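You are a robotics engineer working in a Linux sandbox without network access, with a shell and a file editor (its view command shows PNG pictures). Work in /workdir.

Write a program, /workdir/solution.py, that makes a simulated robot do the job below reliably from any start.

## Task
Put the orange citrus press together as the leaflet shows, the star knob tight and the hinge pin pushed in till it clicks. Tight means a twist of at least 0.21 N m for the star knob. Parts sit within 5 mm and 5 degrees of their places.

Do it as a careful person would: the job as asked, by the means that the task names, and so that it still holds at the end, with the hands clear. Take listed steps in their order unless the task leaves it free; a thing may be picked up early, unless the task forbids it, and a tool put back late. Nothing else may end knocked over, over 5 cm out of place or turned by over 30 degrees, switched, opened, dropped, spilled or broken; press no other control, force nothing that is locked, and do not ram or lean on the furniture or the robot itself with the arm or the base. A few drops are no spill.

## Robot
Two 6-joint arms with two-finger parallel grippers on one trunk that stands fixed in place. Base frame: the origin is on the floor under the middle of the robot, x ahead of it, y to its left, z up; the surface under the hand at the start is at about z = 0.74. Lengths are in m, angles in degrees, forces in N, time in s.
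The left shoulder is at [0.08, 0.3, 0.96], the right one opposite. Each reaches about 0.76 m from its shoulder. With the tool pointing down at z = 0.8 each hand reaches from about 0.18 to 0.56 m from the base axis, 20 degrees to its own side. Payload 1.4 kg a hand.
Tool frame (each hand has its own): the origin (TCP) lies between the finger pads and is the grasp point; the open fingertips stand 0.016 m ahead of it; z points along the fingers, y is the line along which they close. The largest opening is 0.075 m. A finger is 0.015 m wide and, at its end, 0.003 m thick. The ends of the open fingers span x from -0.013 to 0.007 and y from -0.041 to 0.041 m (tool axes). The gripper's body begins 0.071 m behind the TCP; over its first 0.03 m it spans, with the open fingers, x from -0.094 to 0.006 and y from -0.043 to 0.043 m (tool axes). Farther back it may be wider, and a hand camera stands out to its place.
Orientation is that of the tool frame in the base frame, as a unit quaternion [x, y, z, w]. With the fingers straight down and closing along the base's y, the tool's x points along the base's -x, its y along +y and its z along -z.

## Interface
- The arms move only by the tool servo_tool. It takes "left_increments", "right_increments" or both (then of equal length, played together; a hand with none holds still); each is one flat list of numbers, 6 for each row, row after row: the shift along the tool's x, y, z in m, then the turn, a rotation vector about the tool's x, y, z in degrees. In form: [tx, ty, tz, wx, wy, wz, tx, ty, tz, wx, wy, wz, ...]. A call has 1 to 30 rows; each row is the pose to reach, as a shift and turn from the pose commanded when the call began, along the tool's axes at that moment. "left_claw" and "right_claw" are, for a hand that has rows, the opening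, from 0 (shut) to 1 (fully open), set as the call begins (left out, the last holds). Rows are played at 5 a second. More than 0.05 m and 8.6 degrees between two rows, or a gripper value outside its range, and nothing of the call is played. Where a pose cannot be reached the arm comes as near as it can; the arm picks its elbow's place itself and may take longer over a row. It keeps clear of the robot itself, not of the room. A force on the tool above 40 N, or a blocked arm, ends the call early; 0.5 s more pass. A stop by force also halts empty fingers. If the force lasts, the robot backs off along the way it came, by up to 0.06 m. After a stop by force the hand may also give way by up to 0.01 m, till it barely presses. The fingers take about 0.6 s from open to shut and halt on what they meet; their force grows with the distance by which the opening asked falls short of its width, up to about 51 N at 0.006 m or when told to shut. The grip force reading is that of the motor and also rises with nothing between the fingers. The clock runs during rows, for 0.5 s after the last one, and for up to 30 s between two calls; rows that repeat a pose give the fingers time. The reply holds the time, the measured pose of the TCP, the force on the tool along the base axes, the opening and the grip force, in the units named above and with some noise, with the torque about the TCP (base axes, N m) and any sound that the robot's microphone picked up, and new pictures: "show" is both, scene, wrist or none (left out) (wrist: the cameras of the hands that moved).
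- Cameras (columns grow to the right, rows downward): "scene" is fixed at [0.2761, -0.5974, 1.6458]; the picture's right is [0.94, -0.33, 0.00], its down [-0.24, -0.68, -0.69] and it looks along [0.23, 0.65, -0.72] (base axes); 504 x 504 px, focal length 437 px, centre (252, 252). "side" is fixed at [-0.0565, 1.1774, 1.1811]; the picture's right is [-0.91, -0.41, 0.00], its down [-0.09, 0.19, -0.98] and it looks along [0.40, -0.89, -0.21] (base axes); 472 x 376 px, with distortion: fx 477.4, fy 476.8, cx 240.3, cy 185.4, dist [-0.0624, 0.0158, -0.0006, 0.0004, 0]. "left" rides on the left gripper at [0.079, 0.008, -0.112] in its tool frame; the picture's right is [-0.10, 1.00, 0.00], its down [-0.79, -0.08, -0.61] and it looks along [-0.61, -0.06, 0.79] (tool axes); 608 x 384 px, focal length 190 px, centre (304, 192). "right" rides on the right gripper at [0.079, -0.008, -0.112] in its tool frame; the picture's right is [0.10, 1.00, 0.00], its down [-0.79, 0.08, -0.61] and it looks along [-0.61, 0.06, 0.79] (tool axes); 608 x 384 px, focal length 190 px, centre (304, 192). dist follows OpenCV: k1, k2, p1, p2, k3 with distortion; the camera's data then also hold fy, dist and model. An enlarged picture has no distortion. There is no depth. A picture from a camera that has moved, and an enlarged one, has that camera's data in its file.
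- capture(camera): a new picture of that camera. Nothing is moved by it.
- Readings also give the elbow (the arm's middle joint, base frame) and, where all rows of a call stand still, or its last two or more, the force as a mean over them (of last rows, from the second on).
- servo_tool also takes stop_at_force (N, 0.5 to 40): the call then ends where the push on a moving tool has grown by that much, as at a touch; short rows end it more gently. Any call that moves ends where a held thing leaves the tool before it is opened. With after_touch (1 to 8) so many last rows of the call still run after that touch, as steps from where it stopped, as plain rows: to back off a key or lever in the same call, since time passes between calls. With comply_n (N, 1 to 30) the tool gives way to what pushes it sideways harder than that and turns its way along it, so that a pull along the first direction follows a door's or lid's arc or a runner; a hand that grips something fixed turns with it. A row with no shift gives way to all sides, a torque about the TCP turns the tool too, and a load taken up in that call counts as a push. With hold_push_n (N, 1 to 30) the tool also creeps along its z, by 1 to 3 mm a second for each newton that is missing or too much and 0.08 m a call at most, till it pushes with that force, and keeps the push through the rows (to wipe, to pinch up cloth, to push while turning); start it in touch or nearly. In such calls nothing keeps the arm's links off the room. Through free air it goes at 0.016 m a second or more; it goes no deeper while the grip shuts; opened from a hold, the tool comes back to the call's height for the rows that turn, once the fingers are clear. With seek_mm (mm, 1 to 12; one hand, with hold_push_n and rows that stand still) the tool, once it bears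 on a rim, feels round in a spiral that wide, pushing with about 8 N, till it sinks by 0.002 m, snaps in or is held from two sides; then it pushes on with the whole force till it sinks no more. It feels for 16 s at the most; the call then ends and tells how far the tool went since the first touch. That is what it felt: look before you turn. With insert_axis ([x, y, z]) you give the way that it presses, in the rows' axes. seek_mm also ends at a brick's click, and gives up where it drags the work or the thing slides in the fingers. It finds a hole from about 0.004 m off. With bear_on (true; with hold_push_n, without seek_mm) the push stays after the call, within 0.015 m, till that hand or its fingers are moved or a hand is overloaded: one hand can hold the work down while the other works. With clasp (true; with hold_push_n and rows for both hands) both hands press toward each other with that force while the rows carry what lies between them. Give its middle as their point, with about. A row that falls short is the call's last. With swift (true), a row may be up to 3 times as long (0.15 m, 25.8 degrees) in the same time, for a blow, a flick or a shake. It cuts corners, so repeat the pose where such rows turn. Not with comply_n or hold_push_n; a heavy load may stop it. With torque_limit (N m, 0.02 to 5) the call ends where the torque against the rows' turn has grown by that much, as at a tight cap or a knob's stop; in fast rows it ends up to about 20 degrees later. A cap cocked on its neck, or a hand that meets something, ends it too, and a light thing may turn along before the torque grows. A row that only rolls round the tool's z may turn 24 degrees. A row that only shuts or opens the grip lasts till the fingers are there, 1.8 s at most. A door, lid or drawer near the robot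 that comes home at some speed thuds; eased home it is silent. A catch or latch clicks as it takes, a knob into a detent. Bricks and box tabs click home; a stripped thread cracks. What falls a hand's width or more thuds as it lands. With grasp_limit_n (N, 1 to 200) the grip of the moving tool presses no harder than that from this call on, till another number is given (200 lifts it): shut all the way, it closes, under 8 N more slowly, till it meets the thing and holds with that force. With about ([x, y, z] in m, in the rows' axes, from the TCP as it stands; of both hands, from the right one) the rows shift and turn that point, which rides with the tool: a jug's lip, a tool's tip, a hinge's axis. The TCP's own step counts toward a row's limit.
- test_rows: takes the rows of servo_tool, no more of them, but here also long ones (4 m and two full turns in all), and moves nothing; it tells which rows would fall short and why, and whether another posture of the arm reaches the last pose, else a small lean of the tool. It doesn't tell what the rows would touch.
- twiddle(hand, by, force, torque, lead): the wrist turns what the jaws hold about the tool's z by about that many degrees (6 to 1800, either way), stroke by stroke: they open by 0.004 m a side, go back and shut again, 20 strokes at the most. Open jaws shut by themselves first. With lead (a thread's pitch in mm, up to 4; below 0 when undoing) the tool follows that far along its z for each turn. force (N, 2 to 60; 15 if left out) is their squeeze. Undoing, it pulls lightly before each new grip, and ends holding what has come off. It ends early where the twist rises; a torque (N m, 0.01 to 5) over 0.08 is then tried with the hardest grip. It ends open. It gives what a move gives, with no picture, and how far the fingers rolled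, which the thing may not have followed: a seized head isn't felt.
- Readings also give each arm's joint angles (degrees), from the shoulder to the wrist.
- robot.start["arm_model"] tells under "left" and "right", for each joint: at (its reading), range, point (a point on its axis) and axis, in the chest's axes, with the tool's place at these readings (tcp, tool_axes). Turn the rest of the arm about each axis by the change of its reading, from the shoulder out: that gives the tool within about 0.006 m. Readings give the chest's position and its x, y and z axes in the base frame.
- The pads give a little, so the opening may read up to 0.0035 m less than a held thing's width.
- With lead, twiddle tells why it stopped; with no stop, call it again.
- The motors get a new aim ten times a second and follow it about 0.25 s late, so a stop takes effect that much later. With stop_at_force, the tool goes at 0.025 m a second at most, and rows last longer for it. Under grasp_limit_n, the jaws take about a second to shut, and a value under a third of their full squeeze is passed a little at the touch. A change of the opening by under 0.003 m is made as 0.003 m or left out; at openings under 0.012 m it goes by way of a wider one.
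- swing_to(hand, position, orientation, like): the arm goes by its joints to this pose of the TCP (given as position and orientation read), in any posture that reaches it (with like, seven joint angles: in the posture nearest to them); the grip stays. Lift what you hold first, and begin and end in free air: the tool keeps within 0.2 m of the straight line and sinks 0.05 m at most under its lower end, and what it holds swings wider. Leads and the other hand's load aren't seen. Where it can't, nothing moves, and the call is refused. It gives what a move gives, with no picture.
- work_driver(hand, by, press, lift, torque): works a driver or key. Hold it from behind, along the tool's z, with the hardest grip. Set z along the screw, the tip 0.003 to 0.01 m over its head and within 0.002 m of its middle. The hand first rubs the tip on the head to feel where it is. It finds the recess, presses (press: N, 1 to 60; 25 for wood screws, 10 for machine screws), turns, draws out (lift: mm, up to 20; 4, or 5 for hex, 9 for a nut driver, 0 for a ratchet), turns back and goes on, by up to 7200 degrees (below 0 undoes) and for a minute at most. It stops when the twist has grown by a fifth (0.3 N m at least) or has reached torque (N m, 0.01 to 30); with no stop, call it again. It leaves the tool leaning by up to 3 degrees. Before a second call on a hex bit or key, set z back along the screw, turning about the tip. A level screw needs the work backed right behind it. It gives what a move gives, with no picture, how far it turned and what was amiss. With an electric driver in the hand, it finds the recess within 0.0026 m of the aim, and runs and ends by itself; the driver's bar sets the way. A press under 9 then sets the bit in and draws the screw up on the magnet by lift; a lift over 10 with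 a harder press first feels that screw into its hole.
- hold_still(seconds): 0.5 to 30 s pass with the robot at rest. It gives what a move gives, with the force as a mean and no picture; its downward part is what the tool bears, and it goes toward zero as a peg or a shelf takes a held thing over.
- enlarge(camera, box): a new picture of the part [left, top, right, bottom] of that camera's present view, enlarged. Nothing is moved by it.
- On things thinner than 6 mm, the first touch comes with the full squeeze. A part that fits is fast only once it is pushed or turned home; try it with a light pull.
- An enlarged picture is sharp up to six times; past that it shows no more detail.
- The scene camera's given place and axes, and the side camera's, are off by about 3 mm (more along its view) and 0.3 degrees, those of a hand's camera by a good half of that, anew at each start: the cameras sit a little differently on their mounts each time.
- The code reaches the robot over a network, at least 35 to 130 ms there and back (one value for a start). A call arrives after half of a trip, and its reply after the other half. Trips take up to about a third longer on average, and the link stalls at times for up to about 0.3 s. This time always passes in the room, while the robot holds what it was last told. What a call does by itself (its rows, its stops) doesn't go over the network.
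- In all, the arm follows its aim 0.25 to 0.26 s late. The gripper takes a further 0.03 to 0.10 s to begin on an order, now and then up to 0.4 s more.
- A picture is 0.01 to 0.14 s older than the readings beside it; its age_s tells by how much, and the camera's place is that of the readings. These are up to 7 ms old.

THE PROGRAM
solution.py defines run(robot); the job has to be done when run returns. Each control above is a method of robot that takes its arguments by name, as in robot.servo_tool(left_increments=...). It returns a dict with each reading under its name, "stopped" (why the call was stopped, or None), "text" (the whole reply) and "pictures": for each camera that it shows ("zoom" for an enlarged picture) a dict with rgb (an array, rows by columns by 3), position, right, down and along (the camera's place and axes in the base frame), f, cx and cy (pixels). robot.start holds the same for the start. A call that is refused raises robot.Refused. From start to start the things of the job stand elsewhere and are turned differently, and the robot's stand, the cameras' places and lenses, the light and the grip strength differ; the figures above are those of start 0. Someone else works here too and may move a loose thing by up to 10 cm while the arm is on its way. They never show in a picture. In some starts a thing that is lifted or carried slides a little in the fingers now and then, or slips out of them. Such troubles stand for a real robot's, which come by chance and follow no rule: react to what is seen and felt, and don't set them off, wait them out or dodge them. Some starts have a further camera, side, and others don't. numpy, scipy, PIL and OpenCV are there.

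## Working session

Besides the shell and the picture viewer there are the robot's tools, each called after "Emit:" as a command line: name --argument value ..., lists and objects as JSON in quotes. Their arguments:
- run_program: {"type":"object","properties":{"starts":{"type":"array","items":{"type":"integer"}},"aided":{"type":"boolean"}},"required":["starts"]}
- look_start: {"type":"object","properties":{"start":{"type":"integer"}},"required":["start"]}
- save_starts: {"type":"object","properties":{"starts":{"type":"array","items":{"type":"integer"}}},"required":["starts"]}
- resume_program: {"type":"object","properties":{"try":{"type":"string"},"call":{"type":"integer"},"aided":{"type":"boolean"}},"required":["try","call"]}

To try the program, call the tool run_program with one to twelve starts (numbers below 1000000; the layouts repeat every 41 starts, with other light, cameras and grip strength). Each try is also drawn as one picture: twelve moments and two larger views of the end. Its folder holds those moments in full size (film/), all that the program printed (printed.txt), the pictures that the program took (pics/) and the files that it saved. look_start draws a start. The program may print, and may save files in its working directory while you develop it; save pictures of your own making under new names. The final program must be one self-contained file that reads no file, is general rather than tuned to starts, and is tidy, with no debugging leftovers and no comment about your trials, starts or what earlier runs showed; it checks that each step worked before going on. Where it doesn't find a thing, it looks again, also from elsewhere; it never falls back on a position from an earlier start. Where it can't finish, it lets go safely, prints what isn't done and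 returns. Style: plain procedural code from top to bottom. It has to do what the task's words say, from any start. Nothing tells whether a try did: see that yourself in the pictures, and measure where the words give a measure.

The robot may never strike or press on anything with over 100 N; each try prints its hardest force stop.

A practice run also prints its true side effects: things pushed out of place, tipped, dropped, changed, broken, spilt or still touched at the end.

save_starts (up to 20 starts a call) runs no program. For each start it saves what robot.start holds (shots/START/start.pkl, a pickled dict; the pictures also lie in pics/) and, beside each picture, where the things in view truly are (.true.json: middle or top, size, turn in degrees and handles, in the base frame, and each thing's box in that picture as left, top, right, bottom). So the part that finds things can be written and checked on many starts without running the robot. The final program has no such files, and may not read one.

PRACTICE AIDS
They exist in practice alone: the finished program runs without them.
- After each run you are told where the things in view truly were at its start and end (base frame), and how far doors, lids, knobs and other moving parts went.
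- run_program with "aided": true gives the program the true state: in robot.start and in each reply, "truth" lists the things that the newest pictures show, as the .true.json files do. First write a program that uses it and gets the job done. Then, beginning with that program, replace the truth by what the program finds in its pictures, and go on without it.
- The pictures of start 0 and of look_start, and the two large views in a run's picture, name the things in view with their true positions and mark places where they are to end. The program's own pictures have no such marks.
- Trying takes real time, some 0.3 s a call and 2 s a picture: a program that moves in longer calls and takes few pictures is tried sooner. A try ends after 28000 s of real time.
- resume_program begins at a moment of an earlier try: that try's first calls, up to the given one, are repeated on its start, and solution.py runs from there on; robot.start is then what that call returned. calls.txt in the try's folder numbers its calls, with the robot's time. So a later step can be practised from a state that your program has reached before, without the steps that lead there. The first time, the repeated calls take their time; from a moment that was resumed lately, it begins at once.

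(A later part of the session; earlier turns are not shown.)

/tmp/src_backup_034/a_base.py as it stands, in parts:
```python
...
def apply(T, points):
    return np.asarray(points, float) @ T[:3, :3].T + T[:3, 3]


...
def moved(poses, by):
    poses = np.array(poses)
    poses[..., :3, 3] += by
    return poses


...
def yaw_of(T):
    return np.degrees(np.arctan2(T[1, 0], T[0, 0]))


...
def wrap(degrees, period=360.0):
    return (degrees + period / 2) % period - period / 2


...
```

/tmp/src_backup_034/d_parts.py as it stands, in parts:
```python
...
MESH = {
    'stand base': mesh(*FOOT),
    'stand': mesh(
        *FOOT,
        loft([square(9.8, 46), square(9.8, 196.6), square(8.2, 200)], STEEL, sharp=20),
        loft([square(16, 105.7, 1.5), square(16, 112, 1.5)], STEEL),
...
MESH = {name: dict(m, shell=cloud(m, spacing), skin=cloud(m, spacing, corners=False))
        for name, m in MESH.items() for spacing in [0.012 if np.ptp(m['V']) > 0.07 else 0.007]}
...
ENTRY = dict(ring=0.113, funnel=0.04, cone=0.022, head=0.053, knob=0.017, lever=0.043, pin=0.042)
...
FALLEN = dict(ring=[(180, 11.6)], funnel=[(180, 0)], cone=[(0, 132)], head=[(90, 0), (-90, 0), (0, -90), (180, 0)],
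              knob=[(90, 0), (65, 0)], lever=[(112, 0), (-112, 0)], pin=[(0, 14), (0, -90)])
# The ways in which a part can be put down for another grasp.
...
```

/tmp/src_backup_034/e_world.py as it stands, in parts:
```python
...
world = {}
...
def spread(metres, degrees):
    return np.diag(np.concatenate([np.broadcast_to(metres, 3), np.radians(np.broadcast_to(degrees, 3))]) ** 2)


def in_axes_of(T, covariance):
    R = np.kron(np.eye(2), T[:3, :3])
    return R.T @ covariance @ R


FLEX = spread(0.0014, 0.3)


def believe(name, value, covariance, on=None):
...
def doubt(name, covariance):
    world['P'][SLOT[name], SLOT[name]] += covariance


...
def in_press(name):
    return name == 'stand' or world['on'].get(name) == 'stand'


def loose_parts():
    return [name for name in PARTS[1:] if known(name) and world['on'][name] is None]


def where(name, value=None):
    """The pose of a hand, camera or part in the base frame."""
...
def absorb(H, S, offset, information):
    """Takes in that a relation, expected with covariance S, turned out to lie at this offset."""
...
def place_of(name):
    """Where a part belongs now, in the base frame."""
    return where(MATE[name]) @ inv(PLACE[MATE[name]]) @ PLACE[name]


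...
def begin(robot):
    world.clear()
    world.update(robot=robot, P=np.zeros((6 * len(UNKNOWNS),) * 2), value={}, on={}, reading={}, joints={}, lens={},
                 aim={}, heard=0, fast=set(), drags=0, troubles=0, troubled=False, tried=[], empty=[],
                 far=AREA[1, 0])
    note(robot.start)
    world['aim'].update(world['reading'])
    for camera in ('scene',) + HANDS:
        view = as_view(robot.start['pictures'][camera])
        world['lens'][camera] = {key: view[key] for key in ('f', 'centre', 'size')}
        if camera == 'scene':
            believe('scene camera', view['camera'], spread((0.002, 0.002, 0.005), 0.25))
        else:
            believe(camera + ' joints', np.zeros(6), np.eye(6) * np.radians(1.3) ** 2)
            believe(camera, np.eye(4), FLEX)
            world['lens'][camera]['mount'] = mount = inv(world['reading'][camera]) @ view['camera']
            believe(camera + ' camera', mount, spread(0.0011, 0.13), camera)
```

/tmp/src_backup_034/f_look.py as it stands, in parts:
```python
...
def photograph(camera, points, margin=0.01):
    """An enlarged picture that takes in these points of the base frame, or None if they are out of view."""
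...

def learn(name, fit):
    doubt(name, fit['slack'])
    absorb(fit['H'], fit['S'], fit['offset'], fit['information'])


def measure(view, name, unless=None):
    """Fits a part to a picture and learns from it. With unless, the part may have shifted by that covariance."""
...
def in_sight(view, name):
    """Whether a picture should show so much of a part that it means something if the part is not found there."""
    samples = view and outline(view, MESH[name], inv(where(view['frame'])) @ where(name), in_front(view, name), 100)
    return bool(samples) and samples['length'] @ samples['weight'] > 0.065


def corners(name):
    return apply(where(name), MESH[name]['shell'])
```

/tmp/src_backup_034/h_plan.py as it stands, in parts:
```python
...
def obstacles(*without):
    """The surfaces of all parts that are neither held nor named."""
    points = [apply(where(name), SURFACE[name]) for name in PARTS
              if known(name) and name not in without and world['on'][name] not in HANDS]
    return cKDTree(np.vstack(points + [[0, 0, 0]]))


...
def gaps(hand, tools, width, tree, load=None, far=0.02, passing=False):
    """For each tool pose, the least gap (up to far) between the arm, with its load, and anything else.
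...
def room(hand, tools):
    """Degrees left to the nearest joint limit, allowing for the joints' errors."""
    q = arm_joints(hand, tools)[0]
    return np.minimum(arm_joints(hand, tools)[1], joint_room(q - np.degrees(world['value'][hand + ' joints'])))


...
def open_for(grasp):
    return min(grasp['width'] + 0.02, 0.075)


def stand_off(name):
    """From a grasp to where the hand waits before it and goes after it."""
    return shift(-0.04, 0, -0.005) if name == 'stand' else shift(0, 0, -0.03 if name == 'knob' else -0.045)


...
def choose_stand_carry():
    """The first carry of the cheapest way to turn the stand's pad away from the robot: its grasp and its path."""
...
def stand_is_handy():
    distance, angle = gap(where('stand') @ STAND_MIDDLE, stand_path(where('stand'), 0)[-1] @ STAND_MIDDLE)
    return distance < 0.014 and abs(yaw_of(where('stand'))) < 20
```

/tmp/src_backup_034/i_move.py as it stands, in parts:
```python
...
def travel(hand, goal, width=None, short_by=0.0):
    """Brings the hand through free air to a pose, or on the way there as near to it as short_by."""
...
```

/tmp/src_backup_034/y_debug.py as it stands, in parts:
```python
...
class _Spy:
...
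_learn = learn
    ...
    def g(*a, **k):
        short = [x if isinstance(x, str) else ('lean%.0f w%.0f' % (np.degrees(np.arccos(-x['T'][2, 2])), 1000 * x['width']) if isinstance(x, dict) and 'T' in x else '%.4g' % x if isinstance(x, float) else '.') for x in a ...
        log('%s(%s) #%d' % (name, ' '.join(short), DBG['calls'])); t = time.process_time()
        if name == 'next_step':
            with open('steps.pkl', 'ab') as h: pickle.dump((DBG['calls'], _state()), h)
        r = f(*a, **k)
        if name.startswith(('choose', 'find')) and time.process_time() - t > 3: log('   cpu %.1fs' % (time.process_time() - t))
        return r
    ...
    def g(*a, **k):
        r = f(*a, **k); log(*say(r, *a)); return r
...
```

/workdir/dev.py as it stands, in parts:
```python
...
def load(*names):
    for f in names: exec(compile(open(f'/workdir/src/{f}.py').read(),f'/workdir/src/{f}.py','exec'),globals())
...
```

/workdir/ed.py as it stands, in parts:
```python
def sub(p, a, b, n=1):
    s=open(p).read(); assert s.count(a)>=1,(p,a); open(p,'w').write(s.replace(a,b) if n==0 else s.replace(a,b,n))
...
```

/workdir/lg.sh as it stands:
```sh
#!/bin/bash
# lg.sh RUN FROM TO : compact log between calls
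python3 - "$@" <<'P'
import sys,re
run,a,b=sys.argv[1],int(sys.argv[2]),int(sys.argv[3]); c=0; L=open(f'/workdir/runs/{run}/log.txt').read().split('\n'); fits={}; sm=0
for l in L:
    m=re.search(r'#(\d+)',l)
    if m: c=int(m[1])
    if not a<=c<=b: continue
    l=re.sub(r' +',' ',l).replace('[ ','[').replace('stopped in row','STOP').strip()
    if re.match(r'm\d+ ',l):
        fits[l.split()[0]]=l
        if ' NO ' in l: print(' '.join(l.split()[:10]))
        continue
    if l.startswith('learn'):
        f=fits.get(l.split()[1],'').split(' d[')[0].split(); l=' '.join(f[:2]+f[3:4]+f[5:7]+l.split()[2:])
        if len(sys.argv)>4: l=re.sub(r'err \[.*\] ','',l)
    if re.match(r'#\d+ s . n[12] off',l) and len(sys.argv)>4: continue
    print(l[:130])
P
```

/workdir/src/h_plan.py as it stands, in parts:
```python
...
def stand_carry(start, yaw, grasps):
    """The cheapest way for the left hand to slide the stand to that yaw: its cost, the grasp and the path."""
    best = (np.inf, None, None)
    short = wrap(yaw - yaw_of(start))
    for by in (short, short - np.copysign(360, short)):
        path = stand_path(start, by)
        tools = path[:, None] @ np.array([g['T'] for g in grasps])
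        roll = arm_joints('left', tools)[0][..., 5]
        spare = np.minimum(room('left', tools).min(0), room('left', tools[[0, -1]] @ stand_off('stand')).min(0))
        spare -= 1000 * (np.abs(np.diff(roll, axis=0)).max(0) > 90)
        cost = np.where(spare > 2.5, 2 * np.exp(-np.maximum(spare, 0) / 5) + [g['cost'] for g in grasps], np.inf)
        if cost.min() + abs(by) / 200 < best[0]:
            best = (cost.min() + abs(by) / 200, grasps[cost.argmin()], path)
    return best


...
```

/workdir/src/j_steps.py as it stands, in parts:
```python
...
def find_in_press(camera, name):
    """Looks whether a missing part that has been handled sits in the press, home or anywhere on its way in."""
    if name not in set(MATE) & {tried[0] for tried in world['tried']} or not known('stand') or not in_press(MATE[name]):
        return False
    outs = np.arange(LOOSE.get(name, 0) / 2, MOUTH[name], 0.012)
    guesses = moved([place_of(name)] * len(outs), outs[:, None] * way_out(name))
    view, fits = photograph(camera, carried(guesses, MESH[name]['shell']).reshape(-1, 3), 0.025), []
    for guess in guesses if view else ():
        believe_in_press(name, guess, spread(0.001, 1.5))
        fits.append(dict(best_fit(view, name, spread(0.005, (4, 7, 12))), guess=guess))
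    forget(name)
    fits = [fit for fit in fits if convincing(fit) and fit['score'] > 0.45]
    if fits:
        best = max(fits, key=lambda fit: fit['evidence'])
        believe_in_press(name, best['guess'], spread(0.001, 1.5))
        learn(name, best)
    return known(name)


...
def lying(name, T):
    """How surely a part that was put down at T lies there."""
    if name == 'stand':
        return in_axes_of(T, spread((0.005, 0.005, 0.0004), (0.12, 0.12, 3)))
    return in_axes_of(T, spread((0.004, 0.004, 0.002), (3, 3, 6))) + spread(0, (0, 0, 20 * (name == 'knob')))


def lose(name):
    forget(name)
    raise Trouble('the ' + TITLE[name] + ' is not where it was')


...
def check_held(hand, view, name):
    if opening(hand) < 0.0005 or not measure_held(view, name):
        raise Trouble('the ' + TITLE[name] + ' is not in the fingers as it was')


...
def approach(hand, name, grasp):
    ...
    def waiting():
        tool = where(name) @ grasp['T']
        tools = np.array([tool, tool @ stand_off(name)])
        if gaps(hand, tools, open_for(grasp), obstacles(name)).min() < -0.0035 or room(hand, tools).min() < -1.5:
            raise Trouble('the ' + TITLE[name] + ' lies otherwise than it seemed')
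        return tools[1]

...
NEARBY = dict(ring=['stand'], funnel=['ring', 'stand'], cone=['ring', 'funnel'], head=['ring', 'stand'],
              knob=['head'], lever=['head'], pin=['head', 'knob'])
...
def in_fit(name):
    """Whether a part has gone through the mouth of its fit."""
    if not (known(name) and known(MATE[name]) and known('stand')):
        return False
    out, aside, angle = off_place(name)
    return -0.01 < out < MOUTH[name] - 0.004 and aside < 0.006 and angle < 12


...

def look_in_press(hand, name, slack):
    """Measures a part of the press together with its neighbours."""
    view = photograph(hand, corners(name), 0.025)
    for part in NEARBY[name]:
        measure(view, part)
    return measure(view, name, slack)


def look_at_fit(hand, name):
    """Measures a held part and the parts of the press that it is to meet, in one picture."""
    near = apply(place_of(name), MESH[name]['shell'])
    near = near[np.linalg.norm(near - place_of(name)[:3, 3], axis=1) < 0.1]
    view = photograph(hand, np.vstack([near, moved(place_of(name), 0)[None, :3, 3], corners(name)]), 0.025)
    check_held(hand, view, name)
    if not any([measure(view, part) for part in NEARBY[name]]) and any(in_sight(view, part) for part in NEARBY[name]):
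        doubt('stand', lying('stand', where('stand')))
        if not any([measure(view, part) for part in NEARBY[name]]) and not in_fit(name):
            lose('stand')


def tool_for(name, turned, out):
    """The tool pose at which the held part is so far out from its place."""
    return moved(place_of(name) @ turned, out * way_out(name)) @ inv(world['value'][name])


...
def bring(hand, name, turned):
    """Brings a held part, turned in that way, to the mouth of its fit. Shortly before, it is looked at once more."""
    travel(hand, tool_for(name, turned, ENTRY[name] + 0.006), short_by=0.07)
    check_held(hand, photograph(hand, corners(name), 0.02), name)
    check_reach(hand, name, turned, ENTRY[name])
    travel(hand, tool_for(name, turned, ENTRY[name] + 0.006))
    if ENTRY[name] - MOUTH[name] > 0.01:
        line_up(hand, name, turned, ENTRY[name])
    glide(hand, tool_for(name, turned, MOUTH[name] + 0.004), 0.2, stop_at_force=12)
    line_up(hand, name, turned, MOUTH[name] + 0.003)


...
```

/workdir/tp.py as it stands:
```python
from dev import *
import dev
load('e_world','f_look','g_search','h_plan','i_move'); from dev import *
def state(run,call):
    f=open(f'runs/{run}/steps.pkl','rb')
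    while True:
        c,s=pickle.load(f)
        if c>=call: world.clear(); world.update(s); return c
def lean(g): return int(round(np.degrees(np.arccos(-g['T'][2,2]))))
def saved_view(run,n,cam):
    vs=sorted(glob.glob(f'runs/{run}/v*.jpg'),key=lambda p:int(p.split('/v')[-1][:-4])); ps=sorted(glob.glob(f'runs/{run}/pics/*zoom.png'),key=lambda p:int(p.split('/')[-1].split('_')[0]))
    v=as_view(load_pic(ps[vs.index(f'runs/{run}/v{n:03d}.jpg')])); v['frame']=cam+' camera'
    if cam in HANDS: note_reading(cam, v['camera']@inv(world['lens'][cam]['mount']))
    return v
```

```bash
cd /workdir; cat > /tmp/e1.py <<'EOF'
from ed import sub
sub('src/d_parts.py',"pin=[(0, 14), (0, -90)])","pin=[(0, 14), (0, -28), (0, -90)])")
sub('src/e_world.py',"FLEX = spread(0.0014, 0.3)\n","FLEX = spread(0.0014, 0.3)\nJOINT_ERRORS = np.diag(np.radians([1.0, 1.0, 1.0, 1.5, 1.5, 1.9]) ** 2)\n")
sub('src/e_world.py',"np.zeros(6), np.eye(6) * np.radians(1.3) ** 2)","np.zeros(6), JOINT_ERRORS)")
sub('src/f_look.py','''def learn(name, fit):
    doubt(name, fit['slack'])
    absorb(fit['H'], fit['S'], fit['offset'], fit['information'])
''','''def learn(name, fit, new=False):
    """Takes in a fit. A loose part that is new, or far from where it was expected, may lie anywhere on the table."""
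    loose = name in loose_parts() or (name == 'stand' and not in_press('ring'))
    slid = in_axes_of(where(name), spread((0.05, 0.05, 0), 0)) * (new or (loose and fit['surprise'] > 4.5))
    doubt(name, fit['slack'] + slid)
    absorb(fit['H'], fit['S'] + slid, fit['offset'], fit['information'])
''')
sub('src/g_search.py',"        learn(name, best)\n","        learn(name, best, new=True)\n")
sub('src/y_debug.py',"def learn(name, fit):\n    _learn(name, fit)","def learn(name, fit, new=False):\n    _learn(name, fit, new)")
sub('src/j_steps.py','''def look_in_press(hand, name, slack):
    """Measures a part of the press together with its neighbours."""
    view = photograph(hand, corners(name), 0.025)
    for part in NEARBY[name]:
        measure(view, part)
    return measure(view, name, slack)


def look_at_fit(hand, name):
    """Measures a held part and the parts of the press that it is to meet, in one picture."""
    near = apply(place_of(name), MESH[name]['shell'])
    near = near[np.linalg.norm(near - place_of(name)[:3, 3], axis=1) < 0.1]
    view = photograph(hand, np.vstack([near, moved(place_of(name), 0)[None, :3, 3], corners(name)]), 0.025)
    check_held(hand, view, name)
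    if not any([measure(view, part) for part in NEARBY[name]]) and any(in_sight(view, part) for part in NEARBY[name]):
        doubt('stand', lying('stand', where('stand')))
        if not any([measure(view, part) for part in NEARBY[name]]) and not in_fit(name):
            lose('stand')
''','''def measure_neighbours(view, name):
    """Measures the parts of the press round a part's place. Tells whether any of them was found."""
    return any([measure(view, part) for part in NEARBY[name]])


def look_in_press(hand, name, slack):
    """Measures a part of the press together with its neighbours."""
    view = photograph(hand, corners(name), 0.025)
    measure_neighbours(view, name)
    return measure(view, name, slack)


def photograph_fit(hand, name):
    """A picture of a held part together with its place."""
    middle, near = place_of(name)[:3, 3], apply(place_of(name), MESH[name]['shell'])
    near = near[np.linalg.norm(near - middle, axis=1) < 0.1]
    return photograph(hand, np.vstack([near, middle, corners(name)]), 0.025)


def look_at_fit(hand, name):
    """Measures a held part and the parts of the press that it is to meet, in one picture.

    If these are not there, the stand has been moved or the arm is not where it is believed to be."""
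    view = photograph_fit(hand, name)
    check_held(hand, view, name)
    if not measure_neighbours(view, name) and any(in_sight(view, part) for part in NEARBY[name]):
        doubt('stand', lying('stand', where('stand')))
        if not measure_neighbours(view, name) and not in_fit(name):
            doubt(hand + ' joints', JOINT_ERRORS)
            lose('stand')
''')
sub('src/j_steps.py','''    """Brings a held part, turned in that way, to the mouth of its fit. Shortly before, it is looked at once more."""
    travel(hand, tool_for(name, turned, ENTRY[name] + 0.006), short_by=0.07)
    check_held(hand, photograph(hand, corners(name), 0.02), name)
''','''    """Brings a held part, turned in that way, to the mouth of its fit. Shortly before, both are looked at."""
    travel(hand, tool_for(name, turned, ENTRY[name] + 0.006), short_by=0.07)
    check_held(hand, photograph(hand, corners(name), 0.02), name)
    measure_neighbours(photograph_fit(hand, name), name)
''')
sub('src/j_steps.py','''        if gaps(hand, tools, open_for(grasp), obstacles(name)).min() < -0.0035 or room(hand, tools).min() < -1.5:
''','''        cramped = name != 'stand' and gaps(hand, tools, open_for(grasp), obstacles(name)).min() < -0.0035
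        if cramped or room(hand, tools).min() < -1.5:
''')
sub('src/h_plan.py','''    best = (np.inf, None, None)
    short = wrap(yaw - yaw_of(start))
''','''    best = (np.inf, None, None)
    short, tree = wrap(yaw - yaw_of(start)), obstacles('stand')
''')
sub('src/h_plan.py','''        if cost.min() + abs(by) / 200 < best[0]:
''','''        for k in np.flatnonzero(np.isfinite(cost)):
            ends = tools[[0, -1], k]
            cost[k] -= 200 * min(gaps('left', np.vstack([ends, ends @ stand_off('stand')]), 0.04, tree).min(), 0)
        if cost.min() + abs(by) / 200 < best[0]:
''')
EOF
python3 -c "import sys; sys.path.insert(0,'.'); exec(open('/tmp/e1.py').read())"; cat > tst.py <<'EOF'
from tp import *
import dev
old={}
exec(open('backup/src_035/h_plan.py').read(), old:=dict(vars(dev)))
for d in sorted(glob.glob('runs/03[3-6]_*')):
    f=open(d+'/steps.pkl','rb'); pickle.load(f); c,s=pickle.load(f)
    world.clear(); world.update(s)
    if stand_is_handy(): continue
    t=time.time(); g,path=choose_stand_carry(); t=time.time()-t
    g0,p0=old['choose_stand_carry']()
    tool=where('stand')@g['T']; tools=np.array([tool,tool@stand_off('stand')])
    if not np.allclose(g['T'],g0['T']) or len(path)!=len(p0) or not np.allclose(path,p0): print(d[5:], lean(g0),round(yaw_of(where('stand')@g0['T'])),round(yaw_of(p0[-1])),'->',lean(g),round(yaw_of(tool)),round(yaw_of(path[-1])),gaps('left',tools,0.04,obstacles('stand')).round(3),room('left',tools).round(1),'%.1fs'%t)
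EOF
python3 tst.py
```

```text
036_start435 20 -90 -75 -> 10 -90 -75 [ 0.02  -0.002] [5.7 4.5] 0.4s
```

```bash
cd /workdir; ./lg.sh 036_start432 150 262 | grep "^m\|^feel\|^line\|^lower\|^slide" | cut -c1-90 | head -40; ./lg.sh 036_start432 645 690 | cut -c1-110 | head -60
```

```text
m160 #150 funnel sc0.50 ev37
m162 #152 funnel sc0.56 ev43 off 74.1 67.6 4.7
line_up(right funnel . 0.04) #153
m164 #154 funnel sc0.54 ev41 off 46.0 1.5 0.3
m166 #154 ring sc0.55 ev42 off 1.6 1.3 0.7
m167 #154 stand sc0.55 ev46
m168 #159 funnel sc0.55 ev42 off 38.7 1.0 0.1
m170 #159 ring sc0.54 ev48 off 1.4 0.9 0.9
m171 #159 stand sc0.47 ev25
m172 #164 funnel sc0.57 ev42 off 38.8 1.3 0.4
m174 #164 ring sc0.56 ev56 off 1.5 1.0 0.9
m175 #164 stand sc0.49 ev28
line_up(right funnel . 0.015) #169
m176 #170 funnel sc0.53 ev36 off 16.5 0.6 0.4
m178 #170 ring sc0.52 ev32 off 1.4 1.1 1.0
m179 #170 stand sc0.43 ev11
m180 #172 funnel sc0.53 ev36 off 15.9 1.3 0.1
m182 #172 ring sc0.50 ev25 off 1.5 1.1 1.0
m183 #172 r stand NO sc0.30 ev1 su5 co0.29 len169
slide_in(right funnel .) #176
feel_in(right funnel . 0.0055) #176
m184 #189 r funnel NO sc0.30 ev-2 su12 co0.85 len250
m185 #189 funnel~ sc0.62 ev28 off 8.6 2.6 3.8
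m186 #189 ring sc0.38 ev16 off 1.5 1.2 1.0
m187 #189 r stand NO sc0.53 ev5 su1 co0.39 len61
line_up(right funnel . 0.015) #191
m189 #192 funnel~ sc0.50 ev28 off 11.9 1.8 1.8
m190 #192 ring sc0.48 ev22 off 1.6 1.2 1.0
m191 #192 r stand NO sc0.44 ev12 su1 co0.31 len165
m192 #196 funnel sc0.47 ev28 off 14.7 1.9 0.6
m194 #196 ring sc0.53 ev33 off 1.6 1.2 1.0
m195 #196 r stand NO sc0.45 ev9 su2 co0.29 len150
m196 #199 funnel sc0.52 ev32 off 16.1 1.7 0.4
m198 #199 ring sc0.51 ev31 off 1.6 1.2 1.1
m199 #199 r stand NO sc0.48 ev14 su1 co0.33 len181
feel_in(right funnel . 0.0055) #203
m201 #234 funnel~ sc0.56 ev26 off 9.5 4.4 3.8
m202 #234 ring sc0.41 ev21 off 1.6 1.3 1.1
m203 #234 r stand NO sc0.43 ev5 su1 co0.45 len81
line_up(right funnel . 0.015) #236
#645 s l n5 off [-1.5 1. -5.3] 0.4 F[0 1 -4] tq-0.02 w11.0
m428 #646 lever sc0.67 ev36
bring(left lever .) #646
#647 s l n21 off [-1. -1.3 2.5] 0.5 F[2 -1 -1] tq-0.05 w11.0
m430 #648 lever sc0.62 ev32 off 58.5 50.8 26.2
#649 s l n7 off [1. -0.1 0.1] 0.3 F[-3 0 -4] tq-0.08 w11.0
line_up(left lever . 0.043) #649
m432 #650 lever sc0.59 ev30 off 49.2 0.9 0.6
m434 #650 head sc0.54 ev6 off 1.0 0.2 0.8
#651 s l n2 off [-1.2 -0.2 0.5] 0.5 F[1 1 -1] tq0.00 w11.0
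#652 s l n1 off [0. 0.3 -1.7] 0.0 F[-1 0 -3] tq-0.01 w11.0
#653 s l n1 off [0.4 -0.1 0.2] 0.2 F[0 0 -4] tq-0.04 w11.0
m435 #654 lever sc0.58 ev30 off 42.8 0.1 0.4
m437 #654 head sc0.52 ev8 off 1.0 0.2 0.8
#655 s l n5 12 off [-0.3 -0.1 1. ] 0.4 F[1 0 0] tq0.03 w11.0
line_up(left lever . 0.024) #655
m438 #656 lever sc0.54 ev25 off 26.8 0.3 0.7
m440 #656 head sc0.52 ev7 off 0.9 0.2 0.8
#657 s l n1 off [-0.4 0.7 -0.6] 0.3 F[2 -1 -1] tq0.02 w11.0
#658 s l n1 off [-0.1 -0.2 -1.1] 0.2 F[4 0 -2] tq-0.02 w11.0
#659 s l n1 off [0.6 -0.3 -0.1] 0.1 F[-2 1 -4] tq0.00 w11.0
m441 #660 lever sc0.56 ev26 off 24.2 0.5 0.1
m443 #660 head sc0.57 ev6 off 0.9 0.2 0.8
slide_in(left lever .) #660
sway_in(left lever . 0.0135 0.0018) #660
#661 s l n30 16 off [-0.2 -0.6 2. ] 0.3 F[3 0 4] tq0.05 w11.0
#662 s l n30 on 16 off [0.2 -0. 3. ] 0.5 F[3 -1 6] tq0.03 w11.4
m444 #663 lever sc0.54 ev20 off 19.6 0.3 2.1
m446 #663 head sc0.64 ev7 off 0.9 0.2 0.8
#664 s l n1 on off [0.6 -0.3 0.4] 0.2 F[-2 0 -3] tq-0.01 w11.0
#665 s l n2 off [0.1 -0.4 -0.6] 0.1 F[-2 1 -4] tq-0.05 w11.0
line_up(left lever . 0.024) #665
m447 #666 lever sc0.55 ev25 off 24.4 0.7 2.4
m449 #666 head sc0.58 ev8 off 0.9 0.2 0.8
#667 s l n2 off [-0.3 0.4 0.7] 0.3 F[4 0 -1] tq0.04 w11.0
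#668 s l n1 off [-0.5 0.3 -0. ] 0.3 F[4 -1 -1] tq0.06 w11.0
m450 #669 lever sc0.57 ev26 off 24.7 1.0 0.4
m452 #669 head sc0.63 ev6 off 0.9 0.2 0.8
#670 s l n1 off [-0.5 0.2 -0.4] 0.3 F[3 -1 -1] tq-0.03 w11.0
#671 s l n1 off [0.4 0.3 -0.4] 0.5 F[0 0 -4] tq-0.03 w11.0
sway_in(left lever . 0.0135 0.0025) #671
#672 s l n30 16 off [2. -2.6 2.7] 0.9 F[3 -1 3] tq0.08 w11.0
#673 s l n30 on 16 off [2.1 -1.7 4. ] 0.9 F[2 -1 5] tq0.01 w11.4
m453 #674 lever sc0.56 ev23 off 19.3 2.6 1.4
m455 #674 head sc0.58 ev6 off 0.9 0.2 0.8
#675 s l n2 on off [0.8 -1.3 1.1] 0.3 F[-4 2 -4] tq-0.01 w11.0
#676 s l n2 off [-0. -0. -0.5] 0.1 F[-3 0 -4] tq-0.04 w11.0
line_up(left lever . 0.024) #676
m456 #677 lever sc0.57 ev26 off 25.1 3.7 1.5
m458 #677 head sc0.55 ev6 off 0.9 0.2 0.8
#678 s l n2 off [-0.8 0.6 -0.7] 0.2 F[4 -2 -1] tq0.08 w11.0
#679 s l n1 off [-0.5 0.2 -0.5] 0.2 F[-2 0 -2] tq-0.06 w11.0
#680 s l n1 off [0.1 -0.9 0.5] 0.2 F[-3 0 -4] tq-0.03 w11.0
#681 s l n1 off [1.3 0.2 1.1] 0.2 F[-4 0 -4] tq0.03 w11.0
m459 #682 lever sc0.57 ev26 off 25.7 1.3 0.3
m461 #682 l head NO sc0.47 ev0 su6 co0.56 len76
m462 #682 head sc0.50 ev6 off 0.9 0.2 0.8
#683 s l n2 off [-0.8 -0.4 -0.3] 0.5 F[2 0 0] tq0.01 w11.0
#684 s l n1 off [-0.6 0.2 -0.6] 0.1 F[4 -1 -1] tq-0.04 w11.0
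#685 s l n1 off [-0.7 0.1 -0.5] 0.2 F[3 -1 -1] tq-0.03 w11.0
```

```bash
cd /workdir; ls; cat mk.sh; wc -l src/*.py; ./mk.sh y_debug.py; (time python3 fake.py 10) 2>&1 | tail -15
```

```text
an1.py
an2.py
an3.py
an4.py
an5.py
an6.py
an7.py
an8.py
backup
bias.py
brief.sh
dev.py
dev_models.py
dr.sh
ed.py
err.pkl
fake.py
fitpar.py
lay.py
lay2.py
lg.sh
log.txt
mk.sh
mkres.py
mont.py
par.json
par_new.json
pics
rect.py
rep.py
runs
sheet.py
shots
solution.py
src
start0
t23.py
t23b.py
t23c.py
t435.py
t439.py
tfip.py
tk.py
tk2.py
tk3.py
tkn.py
tlb.py
tmap.py
tov.py
tp.py
tpin.py
tplan.py
tplan2.py
truth.pkl
tsearch.py
tsearch2.py
tsearch3.py
tslab.py
tst.py
var.py
#!/bin/bash
# usage: mk.sh [extra files...]  -> solution.py
cd /workdir/src; cat $(ls [a-w]_*.py) "$@" > ../solution.py; python3 -c "import ast;ast.parse(open('/workdir/solution.py').read())"; wc -l ../solution.py
   135 src/a_base.py
    88 src/b_mesh.py
   189 src/c_fit.py
   104 src/c_match.py
   156 src/d_parts.py
   179 src/e_world.py
    28 src/exp1.py
    17 src/exp2.py
    55 src/exp3.py
    48 src/exp4.py
    37 src/exp5.py
   143 src/f_look.py
   164 src/g_search.py
   429 src/h_plan.py
   135 src/i_move.py
   839 src/j_steps.py
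    41 src/x_motion0.py
    90 src/y_debug.py
     9 src/y_state.py
    23 src/z_aided.py
    16 src/z_feel.py
    28 src/z_knob.py
    29 src/z_pin.py
    14 src/z_pin2.py
     8 src/z_stand.py
    22 src/z_tap.py
     1 src/z_u.py
     6 src/z_until.py
  3033 total
2651 ../solution.py
   EXTRA heard snap
  #385 s l n23  off [0. 0. 0.] 0.0 F[0 0 0] tq0.95 w40.0 
END calls 385 sim 442s fast ['knob', 'lever', 'pin'] real 34s cpu 35s fitted ['ring', 'funnel', 'cone', 'head', 'knob', 'lever', 'pin']

real	0m34.476s
user	0m34.358s
sys	0m0.468s
```

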